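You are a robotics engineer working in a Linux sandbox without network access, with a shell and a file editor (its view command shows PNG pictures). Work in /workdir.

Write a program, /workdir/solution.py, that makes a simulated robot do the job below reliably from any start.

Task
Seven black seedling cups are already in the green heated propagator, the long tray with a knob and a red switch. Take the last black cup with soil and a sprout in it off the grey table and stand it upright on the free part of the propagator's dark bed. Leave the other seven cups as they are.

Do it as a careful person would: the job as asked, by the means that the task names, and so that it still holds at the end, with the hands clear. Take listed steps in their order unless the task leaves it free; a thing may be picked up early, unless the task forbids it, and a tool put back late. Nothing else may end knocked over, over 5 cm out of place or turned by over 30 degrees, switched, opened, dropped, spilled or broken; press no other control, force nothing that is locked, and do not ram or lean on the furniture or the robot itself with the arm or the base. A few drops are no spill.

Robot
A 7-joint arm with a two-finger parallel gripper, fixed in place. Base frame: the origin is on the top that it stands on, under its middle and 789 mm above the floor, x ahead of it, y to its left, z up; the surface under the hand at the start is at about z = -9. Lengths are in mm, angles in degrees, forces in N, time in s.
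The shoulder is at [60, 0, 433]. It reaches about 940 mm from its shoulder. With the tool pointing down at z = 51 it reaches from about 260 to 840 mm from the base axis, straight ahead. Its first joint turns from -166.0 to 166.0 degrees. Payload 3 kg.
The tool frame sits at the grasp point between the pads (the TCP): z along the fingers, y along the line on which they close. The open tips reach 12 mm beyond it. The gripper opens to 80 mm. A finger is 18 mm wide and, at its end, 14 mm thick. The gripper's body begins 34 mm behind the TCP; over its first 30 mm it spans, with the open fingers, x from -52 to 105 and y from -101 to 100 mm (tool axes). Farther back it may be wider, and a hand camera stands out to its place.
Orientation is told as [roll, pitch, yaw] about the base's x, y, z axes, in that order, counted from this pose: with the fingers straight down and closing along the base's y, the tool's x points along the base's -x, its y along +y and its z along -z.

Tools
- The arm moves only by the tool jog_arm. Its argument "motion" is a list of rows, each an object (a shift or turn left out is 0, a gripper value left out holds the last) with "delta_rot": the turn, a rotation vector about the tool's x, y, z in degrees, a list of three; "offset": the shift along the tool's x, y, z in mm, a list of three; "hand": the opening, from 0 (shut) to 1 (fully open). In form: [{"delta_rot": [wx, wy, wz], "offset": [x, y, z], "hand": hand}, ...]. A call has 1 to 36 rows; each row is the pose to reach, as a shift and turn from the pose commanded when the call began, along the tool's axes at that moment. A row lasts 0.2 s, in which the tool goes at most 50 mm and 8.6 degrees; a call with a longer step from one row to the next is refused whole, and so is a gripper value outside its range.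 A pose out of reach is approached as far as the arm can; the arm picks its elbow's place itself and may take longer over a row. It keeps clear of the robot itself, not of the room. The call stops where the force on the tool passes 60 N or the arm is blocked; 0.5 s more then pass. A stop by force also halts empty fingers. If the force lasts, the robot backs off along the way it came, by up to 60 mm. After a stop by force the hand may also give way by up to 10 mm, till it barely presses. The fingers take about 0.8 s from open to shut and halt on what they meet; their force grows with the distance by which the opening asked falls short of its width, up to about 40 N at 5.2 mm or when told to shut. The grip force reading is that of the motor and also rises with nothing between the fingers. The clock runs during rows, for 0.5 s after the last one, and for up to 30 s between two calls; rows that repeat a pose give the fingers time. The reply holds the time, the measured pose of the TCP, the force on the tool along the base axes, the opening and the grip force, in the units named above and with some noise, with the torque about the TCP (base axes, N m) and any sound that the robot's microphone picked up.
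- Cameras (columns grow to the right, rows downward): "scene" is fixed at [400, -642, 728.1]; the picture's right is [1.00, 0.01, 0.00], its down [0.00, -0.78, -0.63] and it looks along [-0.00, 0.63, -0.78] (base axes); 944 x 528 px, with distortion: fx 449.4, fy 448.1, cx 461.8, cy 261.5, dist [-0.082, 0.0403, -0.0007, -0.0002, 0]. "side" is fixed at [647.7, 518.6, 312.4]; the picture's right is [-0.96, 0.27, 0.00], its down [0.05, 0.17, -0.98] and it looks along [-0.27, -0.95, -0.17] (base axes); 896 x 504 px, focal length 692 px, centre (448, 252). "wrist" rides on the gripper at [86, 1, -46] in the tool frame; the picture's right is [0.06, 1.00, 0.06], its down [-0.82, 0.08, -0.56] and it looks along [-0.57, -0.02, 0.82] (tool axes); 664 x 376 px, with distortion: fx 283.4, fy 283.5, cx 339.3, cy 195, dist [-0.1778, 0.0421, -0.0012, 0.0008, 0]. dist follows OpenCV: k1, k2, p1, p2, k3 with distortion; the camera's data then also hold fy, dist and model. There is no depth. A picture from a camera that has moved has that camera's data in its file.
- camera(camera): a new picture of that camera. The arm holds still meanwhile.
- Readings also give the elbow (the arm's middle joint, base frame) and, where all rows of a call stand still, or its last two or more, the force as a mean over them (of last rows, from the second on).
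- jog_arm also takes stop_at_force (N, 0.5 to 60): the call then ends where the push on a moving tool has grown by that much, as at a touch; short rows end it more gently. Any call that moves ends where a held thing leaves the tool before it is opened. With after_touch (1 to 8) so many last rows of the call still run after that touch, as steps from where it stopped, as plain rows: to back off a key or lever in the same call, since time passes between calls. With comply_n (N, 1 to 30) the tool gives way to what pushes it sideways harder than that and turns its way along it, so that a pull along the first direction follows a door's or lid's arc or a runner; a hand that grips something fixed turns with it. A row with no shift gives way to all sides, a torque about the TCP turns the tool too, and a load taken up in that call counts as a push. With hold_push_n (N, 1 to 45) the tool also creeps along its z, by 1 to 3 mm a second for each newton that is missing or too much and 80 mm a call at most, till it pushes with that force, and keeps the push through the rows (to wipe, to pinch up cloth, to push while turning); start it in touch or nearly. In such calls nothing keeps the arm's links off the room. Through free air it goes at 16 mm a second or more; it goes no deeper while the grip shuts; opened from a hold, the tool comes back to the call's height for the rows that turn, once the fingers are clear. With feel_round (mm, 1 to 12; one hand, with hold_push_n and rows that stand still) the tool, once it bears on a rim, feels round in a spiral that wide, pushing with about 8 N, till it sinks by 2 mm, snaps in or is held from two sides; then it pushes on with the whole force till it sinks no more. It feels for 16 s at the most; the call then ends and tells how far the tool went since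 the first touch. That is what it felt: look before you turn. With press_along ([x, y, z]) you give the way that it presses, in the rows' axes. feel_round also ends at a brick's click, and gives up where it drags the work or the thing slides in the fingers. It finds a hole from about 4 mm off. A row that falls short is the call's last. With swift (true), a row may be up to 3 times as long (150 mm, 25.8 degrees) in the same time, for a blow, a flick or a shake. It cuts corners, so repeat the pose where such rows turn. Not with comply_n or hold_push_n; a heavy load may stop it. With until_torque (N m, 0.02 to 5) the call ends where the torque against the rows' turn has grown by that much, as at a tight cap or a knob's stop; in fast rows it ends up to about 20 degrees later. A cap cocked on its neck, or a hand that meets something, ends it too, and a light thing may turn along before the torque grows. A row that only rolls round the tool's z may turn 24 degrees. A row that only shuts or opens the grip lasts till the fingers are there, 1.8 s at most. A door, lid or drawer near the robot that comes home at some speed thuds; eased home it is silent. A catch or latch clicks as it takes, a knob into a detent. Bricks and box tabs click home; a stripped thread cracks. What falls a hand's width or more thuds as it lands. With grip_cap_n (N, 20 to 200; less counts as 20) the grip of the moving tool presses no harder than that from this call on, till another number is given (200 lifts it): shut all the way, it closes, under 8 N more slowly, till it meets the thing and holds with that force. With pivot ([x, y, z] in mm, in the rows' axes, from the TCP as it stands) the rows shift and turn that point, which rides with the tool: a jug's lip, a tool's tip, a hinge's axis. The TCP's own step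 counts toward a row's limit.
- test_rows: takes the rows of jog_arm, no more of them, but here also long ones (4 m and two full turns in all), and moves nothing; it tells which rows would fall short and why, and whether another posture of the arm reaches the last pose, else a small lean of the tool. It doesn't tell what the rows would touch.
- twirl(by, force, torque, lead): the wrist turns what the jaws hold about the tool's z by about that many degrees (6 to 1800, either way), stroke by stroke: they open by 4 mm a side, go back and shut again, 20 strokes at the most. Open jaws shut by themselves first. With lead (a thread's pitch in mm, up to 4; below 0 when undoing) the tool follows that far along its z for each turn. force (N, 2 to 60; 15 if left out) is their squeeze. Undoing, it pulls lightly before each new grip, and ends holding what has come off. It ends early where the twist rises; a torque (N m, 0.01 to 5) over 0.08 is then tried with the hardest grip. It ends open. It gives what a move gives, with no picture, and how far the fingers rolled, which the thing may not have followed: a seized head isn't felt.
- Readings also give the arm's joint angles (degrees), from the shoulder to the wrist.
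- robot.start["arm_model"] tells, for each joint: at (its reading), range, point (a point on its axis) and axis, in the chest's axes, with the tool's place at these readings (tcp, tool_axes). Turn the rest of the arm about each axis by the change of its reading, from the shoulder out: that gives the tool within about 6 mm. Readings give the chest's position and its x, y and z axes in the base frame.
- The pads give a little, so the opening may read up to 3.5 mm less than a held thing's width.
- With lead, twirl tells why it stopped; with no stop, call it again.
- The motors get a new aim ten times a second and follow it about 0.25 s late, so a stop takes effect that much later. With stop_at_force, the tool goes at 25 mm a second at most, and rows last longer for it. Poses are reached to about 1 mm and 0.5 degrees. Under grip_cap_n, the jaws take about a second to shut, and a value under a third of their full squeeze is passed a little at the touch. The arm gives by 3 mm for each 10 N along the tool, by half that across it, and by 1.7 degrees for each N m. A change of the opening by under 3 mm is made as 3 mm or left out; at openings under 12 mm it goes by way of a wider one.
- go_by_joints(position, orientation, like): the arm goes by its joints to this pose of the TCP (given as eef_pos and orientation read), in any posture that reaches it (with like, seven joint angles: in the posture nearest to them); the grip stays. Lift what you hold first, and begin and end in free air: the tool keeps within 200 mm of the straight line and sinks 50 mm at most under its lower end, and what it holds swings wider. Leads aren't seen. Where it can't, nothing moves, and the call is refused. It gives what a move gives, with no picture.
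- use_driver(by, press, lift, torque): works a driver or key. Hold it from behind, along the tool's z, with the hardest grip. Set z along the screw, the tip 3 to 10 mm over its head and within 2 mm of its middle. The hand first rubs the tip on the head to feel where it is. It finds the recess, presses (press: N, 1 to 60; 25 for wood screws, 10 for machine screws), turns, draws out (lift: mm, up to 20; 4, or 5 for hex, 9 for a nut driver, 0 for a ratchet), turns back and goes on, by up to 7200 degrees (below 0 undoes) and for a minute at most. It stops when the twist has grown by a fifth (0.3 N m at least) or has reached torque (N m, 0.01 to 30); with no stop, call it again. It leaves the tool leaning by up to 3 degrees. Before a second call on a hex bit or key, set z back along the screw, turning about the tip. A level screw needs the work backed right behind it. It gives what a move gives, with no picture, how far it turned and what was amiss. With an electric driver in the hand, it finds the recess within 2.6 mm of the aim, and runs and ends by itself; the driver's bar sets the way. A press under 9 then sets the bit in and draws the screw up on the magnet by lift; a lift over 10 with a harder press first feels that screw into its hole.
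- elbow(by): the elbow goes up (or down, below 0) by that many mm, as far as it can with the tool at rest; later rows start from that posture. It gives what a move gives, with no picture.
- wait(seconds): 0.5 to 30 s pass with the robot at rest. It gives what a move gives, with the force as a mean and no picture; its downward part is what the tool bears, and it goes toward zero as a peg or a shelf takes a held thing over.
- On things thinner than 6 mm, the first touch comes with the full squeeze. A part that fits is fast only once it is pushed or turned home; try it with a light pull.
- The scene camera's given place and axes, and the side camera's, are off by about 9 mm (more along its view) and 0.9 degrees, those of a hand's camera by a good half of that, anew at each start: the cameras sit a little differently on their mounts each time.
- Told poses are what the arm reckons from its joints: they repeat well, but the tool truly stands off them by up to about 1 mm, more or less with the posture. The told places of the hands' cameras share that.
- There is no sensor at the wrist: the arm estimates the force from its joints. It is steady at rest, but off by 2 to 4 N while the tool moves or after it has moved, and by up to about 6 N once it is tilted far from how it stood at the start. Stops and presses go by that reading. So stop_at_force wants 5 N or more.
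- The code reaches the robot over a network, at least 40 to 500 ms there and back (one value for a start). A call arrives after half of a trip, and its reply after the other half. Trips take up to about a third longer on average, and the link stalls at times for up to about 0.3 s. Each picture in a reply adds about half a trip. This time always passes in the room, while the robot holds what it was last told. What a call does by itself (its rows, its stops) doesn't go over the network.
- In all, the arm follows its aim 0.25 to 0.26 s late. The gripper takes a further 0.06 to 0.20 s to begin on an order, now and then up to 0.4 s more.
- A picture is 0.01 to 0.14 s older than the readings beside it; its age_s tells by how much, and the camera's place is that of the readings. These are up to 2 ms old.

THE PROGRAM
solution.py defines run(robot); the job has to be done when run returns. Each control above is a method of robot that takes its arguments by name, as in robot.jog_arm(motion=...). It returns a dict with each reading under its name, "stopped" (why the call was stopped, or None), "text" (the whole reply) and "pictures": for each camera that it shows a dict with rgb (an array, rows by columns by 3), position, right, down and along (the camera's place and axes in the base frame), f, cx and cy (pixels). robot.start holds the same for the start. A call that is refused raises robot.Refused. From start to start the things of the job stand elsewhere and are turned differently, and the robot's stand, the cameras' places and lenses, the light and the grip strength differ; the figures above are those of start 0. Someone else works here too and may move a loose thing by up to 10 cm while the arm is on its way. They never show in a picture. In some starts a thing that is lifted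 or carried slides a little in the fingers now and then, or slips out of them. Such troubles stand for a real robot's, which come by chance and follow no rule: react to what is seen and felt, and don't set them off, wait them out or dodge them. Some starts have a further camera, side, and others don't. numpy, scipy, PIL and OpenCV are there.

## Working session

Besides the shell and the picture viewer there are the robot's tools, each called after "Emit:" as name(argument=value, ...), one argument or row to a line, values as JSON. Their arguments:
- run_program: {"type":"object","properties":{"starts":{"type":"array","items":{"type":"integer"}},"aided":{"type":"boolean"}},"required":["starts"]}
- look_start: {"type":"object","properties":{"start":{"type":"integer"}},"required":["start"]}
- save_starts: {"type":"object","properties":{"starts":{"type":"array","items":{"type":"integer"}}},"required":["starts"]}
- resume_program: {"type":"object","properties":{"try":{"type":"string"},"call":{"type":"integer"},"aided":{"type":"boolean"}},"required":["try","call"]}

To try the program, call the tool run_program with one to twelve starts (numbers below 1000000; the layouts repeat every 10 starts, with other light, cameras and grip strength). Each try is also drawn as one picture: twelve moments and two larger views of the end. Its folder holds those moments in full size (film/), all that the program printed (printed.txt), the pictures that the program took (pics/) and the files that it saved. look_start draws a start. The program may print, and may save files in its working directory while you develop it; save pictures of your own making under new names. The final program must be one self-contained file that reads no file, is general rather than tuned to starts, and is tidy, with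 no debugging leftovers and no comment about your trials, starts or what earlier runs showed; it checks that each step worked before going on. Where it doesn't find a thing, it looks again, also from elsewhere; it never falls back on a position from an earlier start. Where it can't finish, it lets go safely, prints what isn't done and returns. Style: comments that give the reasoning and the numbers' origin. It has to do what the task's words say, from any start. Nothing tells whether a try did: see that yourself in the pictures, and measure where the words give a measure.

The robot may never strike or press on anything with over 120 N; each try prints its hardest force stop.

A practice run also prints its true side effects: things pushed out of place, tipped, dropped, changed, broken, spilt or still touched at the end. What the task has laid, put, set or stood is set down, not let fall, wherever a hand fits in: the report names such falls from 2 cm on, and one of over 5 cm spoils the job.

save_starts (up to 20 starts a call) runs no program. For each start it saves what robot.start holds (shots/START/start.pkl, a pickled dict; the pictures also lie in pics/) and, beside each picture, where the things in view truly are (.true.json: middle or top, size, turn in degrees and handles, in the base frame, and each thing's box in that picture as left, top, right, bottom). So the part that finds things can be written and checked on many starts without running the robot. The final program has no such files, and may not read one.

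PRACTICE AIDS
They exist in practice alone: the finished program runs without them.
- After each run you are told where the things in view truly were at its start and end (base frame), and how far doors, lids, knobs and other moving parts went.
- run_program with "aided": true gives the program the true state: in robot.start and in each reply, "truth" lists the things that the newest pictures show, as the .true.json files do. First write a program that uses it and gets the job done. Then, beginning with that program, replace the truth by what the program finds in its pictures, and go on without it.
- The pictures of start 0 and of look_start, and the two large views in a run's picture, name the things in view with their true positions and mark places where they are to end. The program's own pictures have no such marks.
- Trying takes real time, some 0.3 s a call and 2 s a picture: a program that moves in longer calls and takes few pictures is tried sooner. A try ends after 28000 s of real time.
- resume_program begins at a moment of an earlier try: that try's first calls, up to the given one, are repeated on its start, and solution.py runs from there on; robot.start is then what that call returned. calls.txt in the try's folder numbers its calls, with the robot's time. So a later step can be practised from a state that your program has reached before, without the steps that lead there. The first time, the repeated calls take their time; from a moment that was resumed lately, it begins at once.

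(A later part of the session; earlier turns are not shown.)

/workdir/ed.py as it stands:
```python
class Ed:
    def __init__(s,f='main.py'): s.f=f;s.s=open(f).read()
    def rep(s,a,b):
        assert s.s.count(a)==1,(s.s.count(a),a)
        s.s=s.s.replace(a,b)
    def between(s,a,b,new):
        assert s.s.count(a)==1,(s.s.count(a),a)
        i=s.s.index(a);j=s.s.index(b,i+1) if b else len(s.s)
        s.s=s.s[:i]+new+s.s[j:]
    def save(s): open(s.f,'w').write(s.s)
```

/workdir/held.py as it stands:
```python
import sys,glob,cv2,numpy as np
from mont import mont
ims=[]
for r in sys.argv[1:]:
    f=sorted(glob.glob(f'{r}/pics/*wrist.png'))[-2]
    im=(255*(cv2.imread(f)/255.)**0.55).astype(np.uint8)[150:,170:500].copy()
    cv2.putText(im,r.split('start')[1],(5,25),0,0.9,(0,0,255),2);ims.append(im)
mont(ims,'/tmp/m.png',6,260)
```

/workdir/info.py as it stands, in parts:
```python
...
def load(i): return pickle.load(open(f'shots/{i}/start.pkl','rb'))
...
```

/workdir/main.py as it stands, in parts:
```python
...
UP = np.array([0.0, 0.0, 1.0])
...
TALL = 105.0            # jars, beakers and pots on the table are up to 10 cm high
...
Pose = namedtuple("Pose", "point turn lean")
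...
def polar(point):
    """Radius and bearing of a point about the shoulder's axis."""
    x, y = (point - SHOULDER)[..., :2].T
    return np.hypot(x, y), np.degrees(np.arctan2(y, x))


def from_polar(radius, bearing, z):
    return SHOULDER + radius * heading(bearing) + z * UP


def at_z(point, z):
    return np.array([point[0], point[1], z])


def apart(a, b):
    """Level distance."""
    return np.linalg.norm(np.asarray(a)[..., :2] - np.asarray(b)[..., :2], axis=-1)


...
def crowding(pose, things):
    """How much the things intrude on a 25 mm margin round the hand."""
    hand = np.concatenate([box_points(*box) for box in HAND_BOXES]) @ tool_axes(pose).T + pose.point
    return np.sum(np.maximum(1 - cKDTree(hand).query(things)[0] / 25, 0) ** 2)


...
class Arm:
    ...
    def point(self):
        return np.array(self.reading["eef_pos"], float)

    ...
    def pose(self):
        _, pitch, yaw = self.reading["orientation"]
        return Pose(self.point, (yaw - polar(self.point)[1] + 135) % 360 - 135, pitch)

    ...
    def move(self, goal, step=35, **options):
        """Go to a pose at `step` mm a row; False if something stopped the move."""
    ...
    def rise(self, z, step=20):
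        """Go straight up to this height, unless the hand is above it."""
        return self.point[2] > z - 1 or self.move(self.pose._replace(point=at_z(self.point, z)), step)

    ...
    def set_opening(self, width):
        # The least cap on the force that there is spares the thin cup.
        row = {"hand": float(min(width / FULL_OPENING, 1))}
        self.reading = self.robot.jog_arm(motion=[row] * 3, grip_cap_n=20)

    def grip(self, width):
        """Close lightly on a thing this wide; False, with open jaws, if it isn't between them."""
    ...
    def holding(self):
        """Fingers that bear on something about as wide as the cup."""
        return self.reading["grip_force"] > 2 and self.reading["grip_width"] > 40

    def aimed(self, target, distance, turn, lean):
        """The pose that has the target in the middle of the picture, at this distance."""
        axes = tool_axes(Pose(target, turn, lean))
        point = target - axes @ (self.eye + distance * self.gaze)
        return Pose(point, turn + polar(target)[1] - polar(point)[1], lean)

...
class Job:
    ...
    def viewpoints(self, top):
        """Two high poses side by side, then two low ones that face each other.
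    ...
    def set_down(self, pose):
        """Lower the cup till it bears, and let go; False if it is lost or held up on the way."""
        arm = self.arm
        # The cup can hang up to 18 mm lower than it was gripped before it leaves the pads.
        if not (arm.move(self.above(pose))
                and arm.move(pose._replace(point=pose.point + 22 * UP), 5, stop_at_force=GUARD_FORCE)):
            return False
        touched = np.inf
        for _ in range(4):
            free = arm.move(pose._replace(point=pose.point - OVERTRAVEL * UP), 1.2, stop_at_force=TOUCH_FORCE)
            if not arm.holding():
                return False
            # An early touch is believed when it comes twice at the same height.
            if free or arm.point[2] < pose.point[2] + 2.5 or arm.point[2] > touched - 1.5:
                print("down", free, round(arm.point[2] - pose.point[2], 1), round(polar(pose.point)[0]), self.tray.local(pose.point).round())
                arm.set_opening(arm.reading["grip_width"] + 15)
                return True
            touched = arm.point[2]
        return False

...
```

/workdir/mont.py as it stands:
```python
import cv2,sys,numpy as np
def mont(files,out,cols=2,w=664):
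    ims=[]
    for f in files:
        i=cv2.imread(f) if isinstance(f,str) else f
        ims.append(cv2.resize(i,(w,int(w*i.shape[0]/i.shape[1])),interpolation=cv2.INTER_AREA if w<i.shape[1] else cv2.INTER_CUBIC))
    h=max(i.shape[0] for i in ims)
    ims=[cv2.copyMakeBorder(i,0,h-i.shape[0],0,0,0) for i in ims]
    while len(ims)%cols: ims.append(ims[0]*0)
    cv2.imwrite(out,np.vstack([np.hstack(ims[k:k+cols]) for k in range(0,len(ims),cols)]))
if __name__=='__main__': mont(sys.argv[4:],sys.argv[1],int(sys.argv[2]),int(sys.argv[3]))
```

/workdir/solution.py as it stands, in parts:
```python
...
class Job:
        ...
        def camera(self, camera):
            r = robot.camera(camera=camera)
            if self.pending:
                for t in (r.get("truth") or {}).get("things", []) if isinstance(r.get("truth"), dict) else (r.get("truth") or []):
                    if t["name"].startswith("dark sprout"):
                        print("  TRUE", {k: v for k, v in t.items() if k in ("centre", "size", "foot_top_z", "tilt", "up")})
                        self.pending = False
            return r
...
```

View /tmp/m.png

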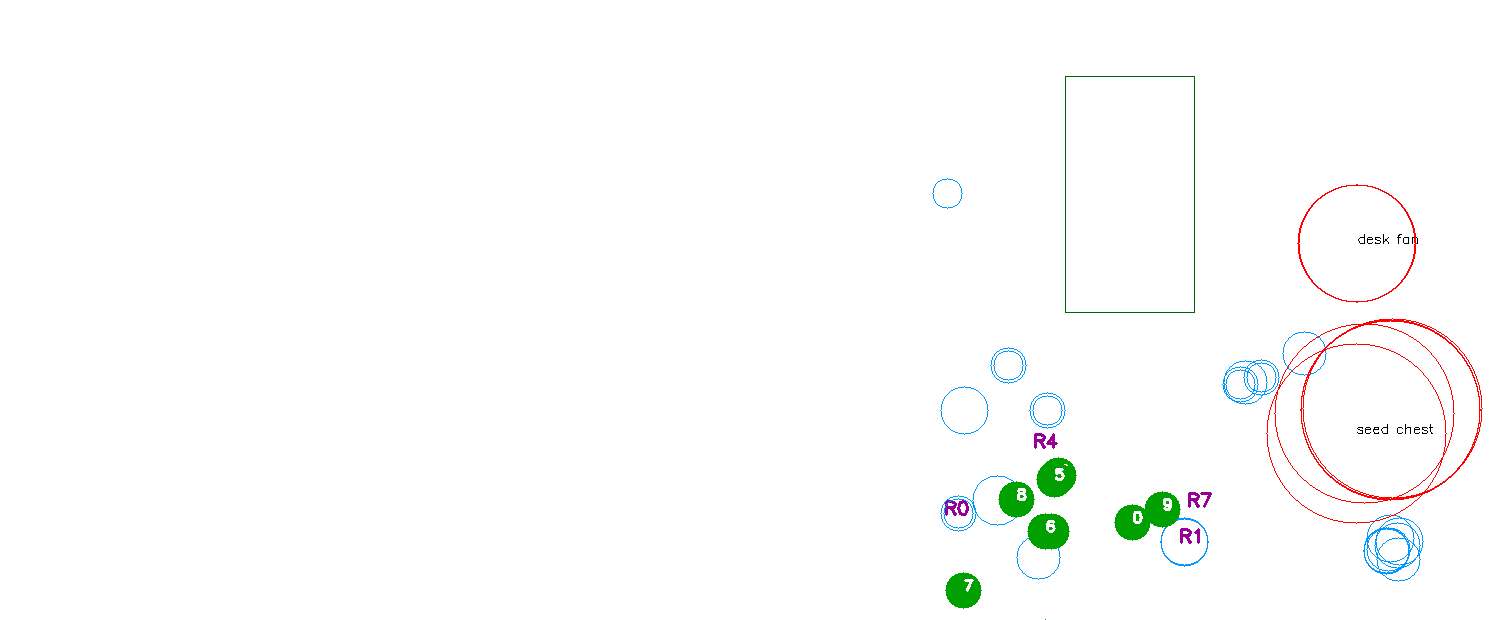

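```bash
cd /workdir && python3 - <<'E'
from ed import Ed
e=Ed()
e.rep("INNER_RADIUS = 330.0 ","INNER_RADIUS = 310.0 ")
e.rep("TALL = 105.0            # jars, beakers and pots on the table are up to 10 cm high\n",
      "TALL = 137.0            # the seed chest; jars, beakers and pots are up to 10 cm high\n")
e.rep('''        """The held cup's foot clears the tall things by 15 mm."""
        return self.table + TALL + 15 +''','''        """The held cup's foot clears the tall things by 8 mm."""
        return self.table + TALL + 8 +''')
e.rep('''        here = self.pose
        legs = [goal]
        if apart(here.point, goal.point) > 250:
            height = max(here.point[2], goal.point[2])
            legs = [p._replace(point=at_z(p.point, height)) for p in (here, goal) if p.point[2] < height - 30] + legs
        for leg in legs:
''','''        here = self.pose
        height = max(here.point[2], goal.point[2])
        ends = (here, goal) if apart(here.point, goal.point) > 300 else (here,)
        for leg in [p._replace(point=at_z(p.point, height)) for p in ends if p.point[2] < height - 40] + [goal]:
''')
e.rep('"""Move the empty hand through free air: rise first, sink last."""','"""Move the empty hand through free air: rise first and, on a long way, sink last."""')
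e.rep('''        """Two high poses side by side, then two low ones that face each other.
''','''        """Two high poses side by side, then low ones from one side, above and the other side.
''')
e.rep('''        poses += [self.arm.aimed(top, 210, turn, 5) for turn in (-75, 75)]
''','''        poses += [self.arm.aimed(top, 230, turn, lean) for turn, lean in ((-75, 5), (0, 38), (75, 5))]
''')
e.rep('''print("cup", np.round(cup.top, 1), round(cup.size, 3), grasp.turn, round(crowding(grasp, things)))''','''print("cup", np.round(cup.top - 14.5 * UP, 1), round(cup.size, 3), grasp.turn, round(crowding(grasp, things)))''')
e.save()
E
cp main.py solution.py; python3 - <<'E'
from main import *;from info import *
class R: pass
o=[]
for i in range(60):
    r=R();r.start=load(i);a=Arm(r);o.append([*polar(a.point),a.point[2],a.pose.turn,r.start['joint angles'][6],len(r.start['pictures'])])
o=np.array(o);print(o.min(0).round(),o.max(0).round(),np.where(o[:,5]==2)[0])
j=Job(r)
for rad in (230,273,330,420,550,700,800):
    print(rad,[(round(polar(p.point)[0]),round(p.point[2]),round(p.turn),round(p.lean)) for p in j.viewpoints(from_polar(rad,10,24))])
E
```

```text
[384. -91. 233. -82. -91.   3.] [515.  82. 336.  91.  82.   3.] []
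230 [(381, 352, 4, 38), (381, 352, 4, 38), (350, 169, -82, 5), (350, 163, 4, 38), (350, 169, 83, 5)]
273 [(423, 352, 4, 38), (423, 352, 4, 38), (350, 169, -81, 5), (350, 163, 3, 38), (350, 169, 82, 5)]
330 [(465, 354, 4, 36), (465, 354, 4, 36), (350, 169, -80, 5), (384, 163, 3, 38), (350, 169, 81, 5)]
420 [(510, 357, 3, 28), (510, 357, 3, 28), (395, 169, -79, 5), (474, 163, 2, 38), (431, 169, 80, 5)]
550 [(577, 352, 3, 17), (577, 352, 3, 17), (525, 169, -78, 5), (603, 163, 2, 38), (561, 169, 79, 5)]
700 [(657, 332, 3, 5), (657, 332, 3, 5), (675, 169, -77, 5), (740, 163, 1, 38), (711, 169, 78, 5)]
800 [(740, 332, 2, 5), (740, 332, 2, 5), (740, 169, -77, 5), (740, 163, 1, 38), (740, 169, 77, 5)]
```

Emit:
run_program(
  starts=[120,125,131,136,137,138],
)

```text
start 120: the program ran to its end; ended at 77 s after 42 calls; force stops 0; side effects: none; picture: runs/014_start120/film.png
truly, at the start (base frame, mm): dark sprout seedling cup middle [19.0, -311.0, 5.0], turned -16.0 degrees; propagator bed top [605.0, -358.0, 13.0], turned 175.0 degrees; propagator switch middle [413.0, -266.0, 44.0], turned to -12.0 degrees (shut -12.0, open 12.0); thermostat dial middle [407.0, -328.0, 48.0], turned to 0.0 degrees (shut 0.0, open 270.0); seedling cup middle [650.0, -307.0, 27.0], turned 175.0 degrees; heated propagator middle [566.0, -355.0, 18.0], turned 175.0 degrees; jar lid middle [861.0, -91.0, 85.0], turned -173.0 degrees; seedling cup middle [615.0, -359.0, 27.0], turned 175.0 degrees; seedling cup middle [715.0, -313.0, 27.0], turned 175.0 degrees; propagator pointer middle [400.0, -409.0, 40.0], turned to 0.0 degrees (shut -125.0, open 125.0); bean seed jar middle [861.0, -91.0, 40.0], turned -173.0 degrees
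truly, at the end (base frame, mm): dark sprout seedling cup middle [532.0, -336.0, 27.0], turned 47.0 degrees; propagator bed top [605.0, -358.0, 13.0], turned 175.0 degrees; thermostat dial middle [407.0, -328.0, 48.0], turned to 0.0 degrees (shut 0.0, open 270.0); propagator switch middle [413.0, -266.0, 44.0], turned to -12.0 degrees (shut -12.0, open 12.0); heated propagator middle [566.0, -355.0, 18.0], turned 175.0 degrees; seedling cup middle [615.0, -359.0, 27.0], turned 175.0 degrees; seedling cup middle [575.0, -411.0, 27.0], turned 175.0 degrees; seedling cup middle [650.0, -307.0, 27.0], turned 175.0 degrees; seedling cup middle [640.0, -416.0, 27.0], turned 175.0 degrees; seedling cup middle [680.0, -365.0, 27.0], turned 175.0 degrees; seedling cup middle [715.0, -313.0, 27.0], turned 175.0 degrees; seedling cup middle [705.0, -422.0, 27.0], turned 175.0 degrees; desk fan vanes middle [429.0, -676.0, 182.0], turned to 0.0 degrees (shut 0.0, open 180.0); grow lamp switch middle [907.0, -490.0, 277.0], turned to -12.0 degrees (shut -12.0, open 12.0)
truly, parts that move: propagator switch turns from -12 (shut) to 12 (open) degrees: -12 at the start, -12 to -12 on the way, -12 at the end; thermostat dial turns from 0 (shut) to 270 (open) degrees: 0 at the start, 0 to 0 on the way, 0 at the end; propagator pointer turns from -125 (shut) to 125 (open) degrees: 0 at the start, 0 to 0 on the way, 0 at the end; desk fan vanes turns from 0 (shut) to 180 (open) degrees: 0 at the start, 0 to 0 on the way, 0 at the end; grow lamp switch turns from -12 (shut) to 12 (open) degrees: -12 at the start, -12 to -12 on the way, -12 at the end; radish drawer slides from 0 (shut) to 83 (open) mm: 0 at the start, 0 to 0 on the way, 0 at the end; basil drawer slides from 0 (shut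) to 83 (open) mm: 0 at the start, 0 to 0 on the way, 0 at the end; leek drawer slides from 0 (shut) to 83 (open) mm: 0 at the start, 0 to 0 on the way, 0 at the end
cup [  18.3 -311.6    5.6] 0.986 0 0
58.8 11.1 [-96.  38.  -1. 148.   3.  13.  -2.]
down False 5.4 577 [ 78. -16.]
end 8 [[ 532. -335.   42.]]
The cup stands on the propagator's bed.

start 125: the program ran to its end; ended at 74 s after 37 calls; force stops 0; side effects: none; picture: runs/014_start125/film.png
truly, at the start (base frame, mm): dark sprout seedling cup middle [393.0, 223.0, 13.0], turned 12.0 degrees; propagator bed top [832.0, 522.0, 20.0], turned -132.0 degrees; tweezer arm middle [390.0, -209.0, 3.0], turned to -0.0 degrees (shut 0.0, open 8.0); tweezers middle [380.0, -218.0, 3.0], turned 93.0 degrees; sprouts plant label middle [512.0, -267.0, -1.0], turned -134.0 degrees; damp paper round middle [625.0, -194.0, 3.0], its own corners [[623.0, -156.0, 3.0], [587.0, -196.0, 3.0], [627.0, -231.0, 3.0], [663.0, -192.0, 3.0]], 100% lying open; petri dish middle [625.0, -194.0, 5.0], turned -132.0 degrees; damp paper towel middle [302.0, -123.0, -1.0], its own corners [[296.0, -44.0, -1.0], [221.0, -148.0, -1.0], [306.0, -204.0, -1.0], [382.0, -98.0, -1.0]], 100% lying open; kale plant label middle [528.0, -289.0, -1.0], turned -133.0 degrees; lettuce drawer middle [761.0, -82.0, 92.0], slid to 0.0 (shut 0.0, open 83.0); leek plant label middle [544.0, -312.0, -1.0], turned -132.0 degrees; dibber middle [536.0, -373.0, 6.0], turned -62.0 degrees; basil drawer middle [761.0, -82.0, 27.0], slid to 0.0 (shut 0.0, open 83.0); pencil middle [597.0, -378.0, 2.0], turned -138.0 degrees; seed packet middle [546.0, 160.0, 2.0], its own corners [[560.0, 223.0, 0.0], [485.0, 183.0, 0.0],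 [533.0, 100.0, 4.0], [609.0, 132.0, 4.0]], 100% lying open; soil tub middle [215.0, -329.0, 36.0], turned -148.0 degrees
truly, at the end (base frame, mm): dark sprout seedling cup middle [749.0, 465.0, 35.0], turned -168.0 degrees; propagator bed top [832.0, 522.0, 20.0], turned -132.0 degrees; thermostat dial middle [689.0, 381.0, 55.0], turned to 0.0 degrees (shut 0.0, open 270.0); propagator switch middle [642.0, 423.0, 52.0], turned to -12.0 degrees (shut -12.0, open 12.0); heated propagator middle [805.0, 492.0, 25.0], turned -132.0 degrees; seedling cup middle [856.0, 466.0, 35.0], turned -132.0 degrees; seedling cup middle [839.0, 529.0, 35.0], turned -132.0 degrees; seedling cup middle [818.0, 588.0, 35.0], turned -132.0 degrees; jar lid middle [580.0, 697.0, 92.0], turned -95.0 degrees; seedling cup middle [900.0, 515.0, 35.0], turned -132.0 degrees; desk fan vanes middle [980.0, 190.0, 189.0], turned to 0.0 degrees (shut 0.0, open 180.0); seedling cup middle [882.0, 577.0, 35.0], turned -132.0 degrees; lab beaker middle [737.0, 130.0, 46.0], turned 89.0 degrees; seedling cup middle [861.0, 636.0, 35.0], turned -132.0 degrees; bean seed jar middle [580.0, 697.0, 47.0], turned -95.0 degrees; seedling cup middle [943.0, 563.0, 35.0], turned -132.0 degrees
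truly, parts that move: tweezer arm turns from 0 (shut) to 8 (open) degrees: -0 at the start, -0 to -0 on the way, -0 at the end; lettuce drawer slides from 0 (shut) to 83 (open) mm: 0 at the start, 0 to 0 on the way, 0 at the end; basil drawer slides from 0 (shut) to 83 (open) mm: 0 at the start, 0 to 0 on the way, 0 at the end; thermostat dial turns from 0 (shut) to 270 (open) degrees: 0 at the start, 0 to 0 on the way, 0 at the end; propagator switch turns from -12 (shut) to 12 (open) degrees: -12 at the start, -12 to -12 on the way, -12 at the end; desk fan vanes turns from 0 (shut) to 180 (open) degrees: 0 at the start, 0 to 0 on the way, 0 at the end; propagator pointer turns from -125 (shut) to 125 (open) degrees: 0 at the start, 0 to 0 on the way, 0 at the end
cup [393.7 221.8  13. ] 0.989 0 1
57.0 13.6 [ 50.  44. -13. 127.  17.  39. -12.]
down False -0.3 832 [ 96. -24.]
end 8 [[749. 464.  50.]]
The cup stands on the propagator's bed.

start 131: the program ran to its end; ended at 77 s after 39 calls; force stops 0; side effects: none; picture: runs/014_start131/film.png
truly, at the start (base frame, mm): dark sprout seedling cup middle [308.0, 202.0, 11.0], turned -124.0 degrees; propagator bed top [99.0, -625.0, 19.0], turned 86.0 degrees; jar lid middle [264.0, -234.0, 91.0], turned -109.0 degrees; bean seed jar middle [264.0, -234.0, 46.0], turned -109.0 degrees; propagator switch middle [188.0, -431.0, 50.0], turned to -12.0 degrees (shut -12.0, open 12.0); thermostat dial middle [125.0, -426.0, 54.0], turned to 0.0 degrees (shut 0.0, open 270.0); seed packet middle [101.0, -164.0, 1.0], its own corners [[129.0, -222.0, -1.0], [163.0, -145.0, -1.0], [74.0, -109.0, 2.0], [34.0, -181.0, 2.0]], 100% lying open; lab beaker middle [297.0, 9.0, 44.0], turned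 107.0 degrees; heated propagator middle [102.0, -585.0, 24.0], turned 86.0 degrees
truly, at the end (base frame, mm): dark sprout seedling cup middle [126.0, -541.0, 34.0], turned 70.0 degrees; propagator bed top [99.0, -625.0, 19.0], turned 86.0 degrees; thermostat dial middle [125.0, -426.0, 54.0], turned to 0.0 degrees (shut 0.0, open 270.0); propagator switch middle [188.0, -431.0, 50.0], turned to -12.0 degrees (shut -12.0, open 12.0); seedling cup middle [46.0, -596.0, 33.0], turned 86.0 degrees; heated propagator middle [102.0, -585.0, 24.0], turned 86.0 degrees; seedling cup middle [99.0, -635.0, 33.0], turned 86.0 degrees; seedling cup middle [42.0, -661.0, 33.0], turned 86.0 degrees; seedling cup middle [151.0, -669.0, 33.0], turned 86.0 degrees; desk fan vanes middle [-222.0, -455.0, 188.0], turned to 0.0 degrees (shut 0.0, open 180.0); seedling cup middle [94.0, -700.0, 33.0], turned 86.0 degrees; seedling cup middle [37.0, -726.0, 33.0], turned 86.0 degrees; seedling cup middle [147.0, -734.0, 33.0], turned 86.0 degrees; jar lid middle [264.0, -234.0, 91.0], turned -109.0 degrees; desk fan speed dial middle [-213.0, -451.0, 44.0], turned to 0.0 degrees (shut 0.0, open 120.0); bean seed jar middle [264.0, -234.0, 46.0], turned -109.0 degrees
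truly, parts that move: propagator switch turns from -12 (shut) to 12 (open) degrees: -12 at the start, -12 to -12 on the way, -12 at the end; thermostat dial turns from 0 (shut) to 270 (open) degrees: 0 at the start, 0 to 0 on the way, 0 at the end; desk fan vanes turns from 0 (shut) to 180 (open) degrees: 0 at the start, 0 to 0 on the way, 0 at the end; grow lamp switch turns from -12 (shut) to 12 (open) degrees: -12 at the start, -12 to -12 on the way, -12 at the end; tweezer arm turns from 0 (shut) to 8 (open) degrees: -0 at the start, -0 to -0 on the way, -0 at the end; desk fan speed dial turns from 0 (shut) to 120 (open) degrees: 0 at the start, 0 to 0 on the way, 0 at the end; propagator pointer turns from -125 (shut) to 125 (open) degrees: 0 at the start, 0 to 0 on the way, 0 at the end
cup [308.7 201.5  11.5] 1.003 30 0
58.1 11.7 [ 40.  38.  -2. 147. -36.  16.   5.]
down False 1.4 543 [ 90. -18.]
end 8 [[ 128. -542.   48.]]
The cup stands on the propagator's bed.

start 136: the program ran to its end; ended at 73 s after 37 calls; force stops 0; side effects: none; picture: runs/014_start136/film.png
truly, at the start (base frame, mm): dark sprout seedling cup middle [331.0, 150.0, 11.0], turned 26.0 degrees; propagator bed top [856.0, 477.0, 18.0], turned -135.0 degrees; jar lid middle [249.0, 274.0, 90.0], turned 104.0 degrees; bean seed jar middle [249.0, 274.0, 45.0], turned 104.0 degrees
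truly, at the end (base frame, mm): dark sprout seedling cup middle [774.0, 422.0, 33.0], turned -137.0 degrees; propagator bed top [856.0, 477.0, 18.0], turned -135.0 degrees; thermostat dial middle [707.0, 344.0, 53.0], turned to 0.0 degrees (shut 0.0, open 270.0); propagator switch middle [662.0, 388.0, 50.0], turned to -12.0 degrees (shut -12.0, open 12.0); heated propagator middle [828.0, 449.0, 23.0], turned -135.0 degrees; seedling cup middle [877.0, 421.0, 33.0], turned -135.0 degrees; seedling cup middle [863.0, 484.0, 33.0], turned -135.0 degrees; seedling cup middle [845.0, 544.0, 33.0], turned -135.0 degrees; seedling cup middle [923.0, 467.0, 33.0], turned -135.0 degrees; seedling cup middle [909.0, 530.0, 33.0], turned -135.0 degrees; desk fan vanes middle [988.0, 138.0, 187.0], turned to 0.0 degrees (shut 0.0, open 180.0); seedling cup middle [891.0, 590.0, 33.0], turned -135.0 degrees; seedling cup middle [969.0, 513.0, 33.0], turned -135.0 degrees; seed packet middle [553.0, 130.0, 0.0], its own corners [[570.0, 192.0, -2.0], [493.0, 156.0, -2.0], [537.0, 70.0, 2.0], [615.0, 99.0, 2.0]], 100% lying open
truly, parts that move: propagator switch turns from -12 (shut) to 12 (open) degrees: -12 at the start, -12 to -12 on the way, -12 at the end; thermostat dial turns from 0 (shut) to 270 (open) degrees: 0 at the start, 0 to 0 on the way, 0 at the end; desk fan vanes turns from 0 (shut) to 180 (open) degrees: 0 at the start, 0 to 0 on the way, 0 at the end; tweezer arm turns from 0 (shut) to 8 (open) degrees: -0 at the start, -0 to -0 on the way, -0 at the end; desk fan speed dial turns from 0 (shut) to 120 (open) degrees: 0 at the start, 0 to 0 on the way, 0 at the end; propagator pointer turns from -125 (shut) to 125 (open) degrees: 0 at the start, 0 to 0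 on the way, 0 at the end
cup [330.5 148.9  10.9] 0.98 -15 0
58.6 17.5 [ 35.  38.  -4. 144.  24.  27.  -7.]
down False -0.2 829 [ 96. -20.]
end 8 [[771. 421.  48.]]
The cup stands on the propagator's bed.

start 137: the program ran to its end; ended at 73 s after 37 calls; force stops 0; side effects: none; picture: runs/014_start137/film.png
truly, at the start (base frame, mm): dark sprout seedling cup middle [236.0, 357.0, 10.0], turned -60.0 degrees; propagator bed top [512.0, -345.0, 18.0], turned 133.0 degrees; jar lid middle [438.0, 31.0, 90.0], turned 121.0 degrees; pea seed jar middle [438.0, 31.0, 45.0], turned 121.0 degrees; propagator switch middle [432.0, -147.0, 49.0], turned to -12.0 degrees (shut -12.0, open 12.0); thermostat dial middle [386.0, -190.0, 53.0], turned to 0.0 degrees (shut 0.0, open 270.0); pen pot middle [298.0, 208.0, 43.0], turned 126.0 degrees; seed packet middle [180.0, -26.0, -1.0], its own corners [[241.0, -46.0, -3.0], [208.0, 32.0, -2.0], [121.0, -8.0, 1.0], [145.0, -87.0, 1.0]], 100% lying open; heated propagator middle [485.0, -316.0, 23.0], turned 133.0 degrees; seedling cup middle [580.0, -337.0, 32.0], turned 133.0 degrees; seedling cup middle [519.0, -352.0, 32.0], turned 133.0 degrees
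truly, at the end (base frame, mm): dark sprout seedling cup middle [466.0, -261.0, 32.0], turned -156.0 degrees; propagator bed top [512.0, -345.0, 18.0], turned 133.0 degrees; thermostat dial middle [386.0, -190.0, 53.0], turned to 0.0 degrees (shut 0.0, open 270.0); propagator switch middle [432.0, -147.0, 49.0], turned to -12.0 degrees (shut -12.0, open 12.0); seedling cup middle [455.0, -364.0, 32.0], turned 133.0 degrees; heated propagator middle [485.0, -316.0, 23.0], turned 133.0 degrees; seedling cup middle [519.0, -352.0, 32.0], turned 133.0 degrees; seedling cup middle [499.0, -412.0, 32.0], turned 133.0 degrees; seedling cup middle [580.0, -337.0, 32.0], turned 133.0 degrees; desk fan vanes middle [168.0, -461.0, 186.0], turned to 0.0 degrees (shut 0.0, open 180.0); seedling cup middle [563.0, -400.0, 32.0], turned 133.0 degrees; seedling cup middle [543.0, -460.0, 32.0], turned 133.0 degrees; seedling cup middle [624.0, -385.0, 32.0], turned 133.0 degrees; jar lid middle [438.0, 31.0, 90.0], turned 121.0 degrees; pea seed jar middle [438.0, 31.0, 45.0], turned 121.0 degrees; desk fan speed dial middle [171.0, -452.0, 43.0], turned to 0.0 degrees (shut 0.0, open 120.0)
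truly, parts that move: propagator switch turns from -12 (shut) to 12 (open) degrees: -12 at the start, -12 to -12 on the way, -12 at the end; thermostat dial turns from 0 (shut) to 270 (open) degrees: 0 at the start, 0 to 0 on the way, 0 at the end; desk fan vanes turns from 0 (shut) to 180 (open) degrees: 0 at the start, 0 to 0 on the way, 0 at the end; propagator pointer turns from -125 (shut) to 125 (open) degrees: 0 at the start, 0 to 0 on the way, 0 at the end; desk fan speed dial turns from 0 (shut) to 120 (open) degrees: 0 at the start, 0 to 0 on the way, 0 at the end
cup [236.1 355.9   8.9] 0.991 0 0
58.8 9.7 [ 38.  44.  19. 132. -33.  30.  23.]
down False -0.4 482 [ 94. -22.]
end 8 [[ 465. -261.   46.]]
The cup stands on the propagator's bed.

start 138: the program ran to its end; ended at 72 s after 38 calls; force stops 0; side effects: none; picture: runs/014_start138/film.png
truly, at the start (base frame, mm): dark sprout seedling cup middle [298.0, 187.0, 6.0], turned 140.0 degrees; propagator bed top [836.0, 404.0, 14.0], turned -139.0 degrees; propagator switch middle [637.0, 328.0, 45.0], turned to -12.0 degrees (shut -12.0, open 12.0); thermostat dial middle [678.0, 281.0, 49.0], turned to 0.0 degrees (shut 0.0, open 270.0); seed packet middle [510.0, 79.0, -4.0], its own corners [[531.0, 139.0, -6.0], [452.0, 108.0, -6.0], [490.0, 20.0, -3.0], [570.0, 43.0, -3.0]], 100% lying open
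truly, at the end (base frame, mm): dark sprout seedling cup middle [761.0, 356.0, 28.0], turned -51.0 degrees; propagator bed top [836.0, 404.0, 14.0], turned -139.0 degrees; thermostat dial middle [678.0, 281.0, 49.0], turned to 0.0 degrees (shut 0.0, open 270.0); propagator switch middle [637.0, 328.0, 45.0], turned to -12.0 degrees (shut -12.0, open 12.0); heated propagator middle [807.0, 378.0, 19.0], turned -139.0 degrees; seedling cup middle [854.0, 346.0, 28.0], turned -139.0 degrees; seedling cup middle [844.0, 410.0, 28.0], turned -139.0 degrees; seedling cup middle [830.0, 472.0, 28.0], turned -139.0 degrees; seedling cup middle [903.0, 389.0, 28.0], turned -139.0 degrees; seedling cup middle [893.0, 453.0, 28.0], turned -139.0 degrees; desk fan vanes middle [945.0, 57.0, 183.0], turned to 0.0 degrees (shut 0.0, open 180.0); seedling cup middle [879.0, 514.0, 28.0], turned -139.0 degrees; seedling cup middle [952.0, 432.0, 28.0], turned -139.0 degrees
truly, parts that move: propagator switch turns from -12 (shut) to 12 (open) degrees: -12 at the start, -12 to -12 on the way, -12 at the end; thermostat dial turns from 0 (shut) to 270 (open) degrees: 0 at the start, 0 to 0 on the way, 0 at the end; desk fan vanes turns from 0 (shut) to 180 (open) degrees: 0 at the start, 0 to 0 on the way, 0 at the end; propagator pointer turns from -125 (shut) to 125 (open) degrees: 0 at the start, 0 to 0 on the way, 0 at the end; tweezer arm turns from 0 (shut) to 8 (open) degrees: -0 at the start, -0 to -0 on the way, -0 at the end; desk fan speed dial turns from 0 (shut) to 120 (open) degrees: 0 at the start, 0 to 0 on the way, 0 at the end
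cup [297.9 186.    5.9] 1.007 0 0
58.5 9.4 [ 39.  38.  -0. 148.   2.  16.  -1.]
down False 0.0 787 [ 86. -14.]
end 8 [[761. 354.  42.]]
The cup stands on the propagator's bed.
```

```bash
cd /workdir && cp main.py v3.py; tail -24 runs/014_start120/calls.txt | tr '\n' ';'; python3 held.py runs/014_*
python3 - <<'E'
s=open('/workdir/main.py').read()
s=s.replace('''            if not arm.holding():
                return False
            # An early''','''            print("  feel", free, round(arm.point[2] - pose.point[2], 1), arm.reading["ft_force"], arm.reading["stopped"], arm.reading["grip_width"], arm.reading["grip_force"])
            print("  ", [(t["centre"], t.get("tilt"), t["foot_top_z"]) for t in self.robot.camera(camera="wrist")["truth"] if t["name"].startswith("dark sprout")], arm.point)
            if not arm.holding():
                return False
            # An early''')
open('/workdir/solution.py','w').write(s)
E
grep -n "truth" aided.py | head -3
```

```text
19 32.3 s jog_arm;20 32.5 s camera;21 33.2 s test_rows;22 33.4 s test_rows;23 36.2 s jog_arm;24 40.7 s jog_arm;25 40.9 s camera;26 44.4 s jog_arm;27 45.9 s jog_arm;28 47.3 s jog_arm;29 49.6 s jog_arm;30 53.1 s jog_arm;31 53.3 s camera;32 53.8 s test_rows;33 54.8 s jog_arm;34 59.6 s jog_arm;35 63.8 s jog_arm;36 65.3 s jog_arm;37 66.8 s jog_arm;38 69.4 s jog_arm;39 70.9 s jog_arm;40 72.5 s jog_arm;41 76.8 s jog_arm;42 76.9 s camera;24:        l=s.last;c=[t for t in l['truth'] if t['name'].startswith('dark')]
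44:        r=s.r.camera(camera='wrist');c=r['pictures']['wrist'];c.update(p=s.p,R=s.R,truth=r['truth'],width=s.last['grip_width'],keys=list(r));s.log[name]=c
47:    T={t['name']:t for t in robot.start['truth']}
```

View /tmp/m.png

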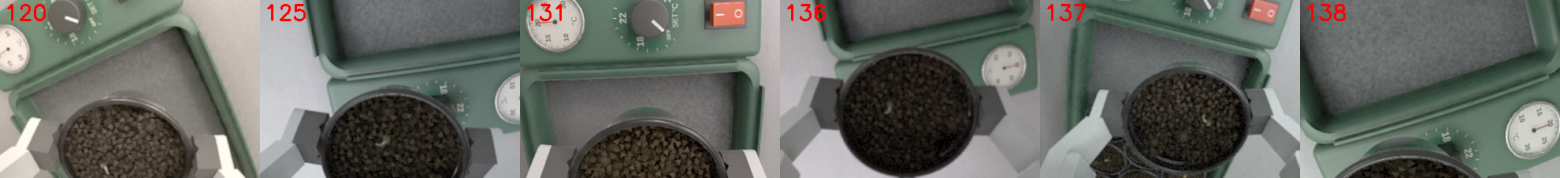

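Emit:
run_program(
  starts=[120],
  aided=true,
)

```text
start 120: the program ran to its end; ended at 78 s after 42 calls; force stops 0; side effects: none; picture: runs/015_start120/film.png
truly, at the start (base frame, mm): dark sprout seedling cup middle [19.0, -311.0, 5.0], turned -16.0 degrees; propagator bed top [605.0, -358.0, 13.0], turned 175.0 degrees; propagator switch middle [413.0, -266.0, 44.0], turned to -12.0 degrees (shut -12.0, open 12.0); thermostat dial middle [407.0, -328.0, 48.0], turned to 0.0 degrees (shut 0.0, open 270.0); seedling cup middle [650.0, -307.0, 27.0], turned 175.0 degrees; heated propagator middle [566.0, -355.0, 18.0], turned 175.0 degrees; jar lid middle [861.0, -91.0, 85.0], turned -173.0 degrees; seedling cup middle [615.0, -359.0, 27.0], turned 175.0 degrees; seedling cup middle [715.0, -313.0, 27.0], turned 175.0 degrees; propagator pointer middle [400.0, -409.0, 40.0], turned to 0.0 degrees (shut -125.0, open 125.0); bean seed jar middle [861.0, -91.0, 40.0], turned -173.0 degrees
truly, at the end (base frame, mm): dark sprout seedling cup middle [530.0, -336.0, 27.0], turned 46.0 degrees; propagator bed top [605.0, -358.0, 13.0], turned 175.0 degrees; thermostat dial middle [407.0, -328.0, 48.0], turned to 0.0 degrees (shut 0.0, open 270.0); propagator switch middle [413.0, -266.0, 44.0], turned to -12.0 degrees (shut -12.0, open 12.0); heated propagator middle [566.0, -355.0, 18.0], turned 175.0 degrees; seedling cup middle [615.0, -359.0, 27.0], turned 175.0 degrees; seedling cup middle [575.0, -411.0, 27.0], turned 175.0 degrees; seedling cup middle [650.0, -307.0, 27.0], turned 175.0 degrees; seedling cup middle [640.0, -416.0, 27.0], turned 175.0 degrees; seedling cup middle [680.0, -365.0, 27.0], turned 175.0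 degrees; seedling cup middle [715.0, -313.0, 27.0], turned 175.0 degrees; seedling cup middle [705.0, -422.0, 27.0], turned 175.0 degrees; desk fan vanes middle [429.0, -676.0, 182.0], turned to 0.0 degrees (shut 0.0, open 180.0); grow lamp switch middle [907.0, -490.0, 277.0], turned to -12.0 degrees (shut -12.0, open 12.0)
truly, parts that move: propagator switch turns from -12 (shut) to 12 (open) degrees: -12 at the start, -12 to -12 on the way, -12 at the end; thermostat dial turns from 0 (shut) to 270 (open) degrees: 0 at the start, 0 to 0 on the way, 0 at the end; propagator pointer turns from -125 (shut) to 125 (open) degrees: 0 at the start, 0 to 0 on the way, 0 at the end; desk fan vanes turns from 0 (shut) to 180 (open) degrees: 0 at the start, 0 to 0 on the way, 0 at the end; grow lamp switch turns from -12 (shut) to 12 (open) degrees: -12 at the start, -12 to -12 on the way, -12 at the end; radish drawer slides from 0 (shut) to 83 (open) mm: 0 at the start, 0 to 0 on the way, 0 at the end; basil drawer slides from 0 (shut) to 83 (open) mm: 0 at the start, 0 to 0 on the way, 0 at the end; leek drawer slides from 0 (shut) to 83 (open) mm: 0 at the start, 0 to 0 on the way, 0 at the end
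cup [  18.4 -311.7    6. ] 0.987 0 0
58.7 11.3 [-91.  38.  -3. 148.  14.  14. -10.]
  feel False 0.1 [-0.1, 0.4, -1.4] stopped in row 23: the force on the tool changed by as much as was asked; the commanded pose now lies on the row's line, as far along as the tool got 58.7 10.6
   [([531.0, -336.0, 27.0], 0, [13.0, 42.0])] [ 530.2 -336.1   37. ]
down False 0.1 577 [ 78. -16.]
end 8 [[ 530. -335.   43.]]
The cup stands on the propagator's bed.
```

```bash
cd /workdir && cat > solution.py <<'E'
def run(robot):
    s=robot.start
    print(s["eef_pos"],s["stopped"],s["ft_force"],s["grip_width"],s["grip_force"])
    print([(t["centre"], t.get("tilt"), t["foot_top_z"]) for t in robot.camera(camera="wrist")["truth"] if t["name"].startswith("dark sprout")])
E
```

```text
(no output)
```

Emit:
resume_program(
  try="014_start120",
  call=36,
  aided=true,
)

```text
start 120: the program ran to its end; ended at 66 s after 1 calls; force stops 0; side effects: cup is still touched; picture: runs/016_start120/film.png
truly, at the start (base frame, mm): dark sprout seedling cup middle [19.0, -311.0, 5.0], turned -16.0 degrees; propagator bed top [605.0, -358.0, 13.0], turned 175.0 degrees; propagator switch middle [413.0, -266.0, 44.0], turned to -12.0 degrees (shut -12.0, open 12.0); thermostat dial middle [407.0, -328.0, 48.0], turned to 0.0 degrees (shut 0.0, open 270.0); seedling cup middle [650.0, -307.0, 27.0], turned 175.0 degrees; heated propagator middle [566.0, -355.0, 18.0], turned 175.0 degrees; jar lid middle [861.0, -91.0, 85.0], turned -173.0 degrees; seedling cup middle [615.0, -359.0, 27.0], turned 175.0 degrees; seedling cup middle [715.0, -313.0, 27.0], turned 175.0 degrees; propagator pointer middle [400.0, -409.0, 40.0], turned to 0.0 degrees (shut -125.0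, open 125.0); bean seed jar middle [861.0, -91.0, 40.0], turned -173.0 degrees
truly, at the end (base frame, mm): dark sprout seedling cup middle [532.0, -337.0, 27.0], turned 47.0 degrees; heated propagator middle [566.0, -355.0, 18.0], turned 175.0 degrees; seedling cup middle [575.0, -411.0, 27.0], turned 175.0 degrees; seedling cup middle [615.0, -359.0, 27.0], turned 175.0 degrees; seedling cup middle [650.0, -307.0, 27.0], turned 175.0 degrees; thermostat dial middle [407.0, -328.0, 48.0], turned to 0.0 degrees (shut 0.0, open 270.0); seedling cup middle [640.0, -416.0, 27.0], turned 175.0 degrees; propagator switch middle [413.0, -266.0, 44.0], turned to -12.0 degrees (shut -12.0, open 12.0); seedling cup middle [680.0, -365.0, 27.0], turned 175.0 degrees; seedling cup middle [705.0, -422.0, 27.0], turned 175.0 degrees; heated propagator cord middle [877.0, -335.0, 24.0]; desk fan speed dial middle [425.0, -667.0, 38.0], turned to 0.0 degrees (shut 0.0, open 120.0); desk fan vanes middle [429.0, -676.0, 182.0], turned to 0.0 degrees (shut 0.0, open 180.0); lab beaker middle [274.0, -621.0, 38.0], turned -92.0 degrees; seed packet middle [145.0, -347.0, -5.0], its own corners [[203.0, -320.0, -7.0], [126.0, -284.0, -7.0], [88.0, -373.0, -4.0], [160.0, -414.0, -3.0]], 100% lying open; desk fan middle [449.0, -724.0, 134.0], turned -157.0 degrees
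truly, parts that move: propagator switch turns from -12 (shut) to 12 (open) degrees: -12 at the start, -12 to -12 on the way, -12 at the end; thermostat dial turns from 0 (shut) to 270 (open) degrees: 0 at the start, 0 to 0 on the way, 0 at the end; propagator pointer turns from -125 (shut) to 125 (open) degrees: 0 at the start, 0 to 0 on the way, 0 at the end; desk fan vanes turns from 0 (shut) to 180 (open) degrees: 0 at the start, 0 to 0 on the way, 0 at the end; grow lamp switch turns from -12 (shut) to 12 (open) degrees: -12 at the start, -12 to -12 on the way, -12 at the end; radish drawer slides from 0 (shut) to 83 (open) mm: 0 at the start, 0 to 0 on the way, 0 at the end; leek drawer slides from 0 (shut) to 83 (open) mm: 0 at the start, 0 to 0 on the way, 0 at the end; cabbage drawer slides from 0 (shut) to 83 (open) mm: 0 at the start, 0 to 0 on the way, 0 at the end
[530.6, -335.9, 41.9] stopped in row 4: the force on the tool changed by as much as was asked; the commanded pose now lies on the row's line, as far along as the tool got [-0.1, 0.1, -2.2] 58.3 10.5
[([532.0, -337.0, 27.0], 0, [13.0, 42.0])]
```

```bash
cd /workdir && cat > shift_harness.py <<'E'


_run = run
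def run(robot):
    global centred_cup
    c = [t for t in robot.start["truth"] if t["name"].startswith("dark sprout")][0]
    st = {"top": np.r_[c["centre"][:2], c["foot_top_z"][1]].astype(float), "look": 0, "take": 0, "centred": 0}
    plan = dict(min(PLANS.items(), key=lambda kv: apart(kv[0], st["top"]))[1])
    robot.start["pictures"].pop("side", None)
    def event(kind):
        st[kind] += 1
        if (kind, st[kind]) not in plan:
            return
        dx, dy, turn = plan[kind, st[kind]]
        a = Arm(robot); a.reading = robot.wait(seconds=0.5); here = a.pose
        g = Pose(st["top"] - 6 * UP, turn, 20); d = np.array([dx, dy, 0.]); up = lambda p, z: p._replace(point=p.point + z * UP)
        h = g._replace(point=g.point + d)
        a.rise(170); a.move(up(g, 150)); a.move(g, 15); a.grip(62); a.move(up(g, 15), 10); a.move(up(h, 15), 15)
        a.move(up(h, -2), 2, stop_at_force=6); a.set_opening(80); a.rise(170)
        a.move(here._replace(point=at_z(here.point, max(170, here.point[2])))); a.move(here)
        st["top"] += d
        print("SHIFT", kind, st[kind], st["top"])
    _look, _take, _centred = Arm.look, Job.take, centred_cup
    def look(self):
        event("look"); return _look(self)
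    def take(self, *a):
        event("take"); r = _take(self, *a); print("take", r, self.arm.reading["stopped"] and "stopped", self.arm.point.round()); return r
    def centred(*a):
        r = _centred(*a)
        if r: event("centred")
        return r
    Arm.look, Job.take, centred_cup = look, take, centred
    _run(robot)
E
(cat main.py; cat <<'E'
PLANS={(477,36):{("look",2):(-50,-60,0),("look",4):(-15,-10,0),("take",1):(-60,-50,0),("centred",1):(-40,-35,0)},
 (236,357):{("look",5):(5,5,0),("take",1):(18,-48,0),("centred",1):(-22,10,0)},
 (393,223):{("take",1):(-10,65,90),("take",2):(6,0,90),("centred",1):(16,10,90)}}
E
cat shift_harness.py) > solution.py
```

```text
(no output)
```

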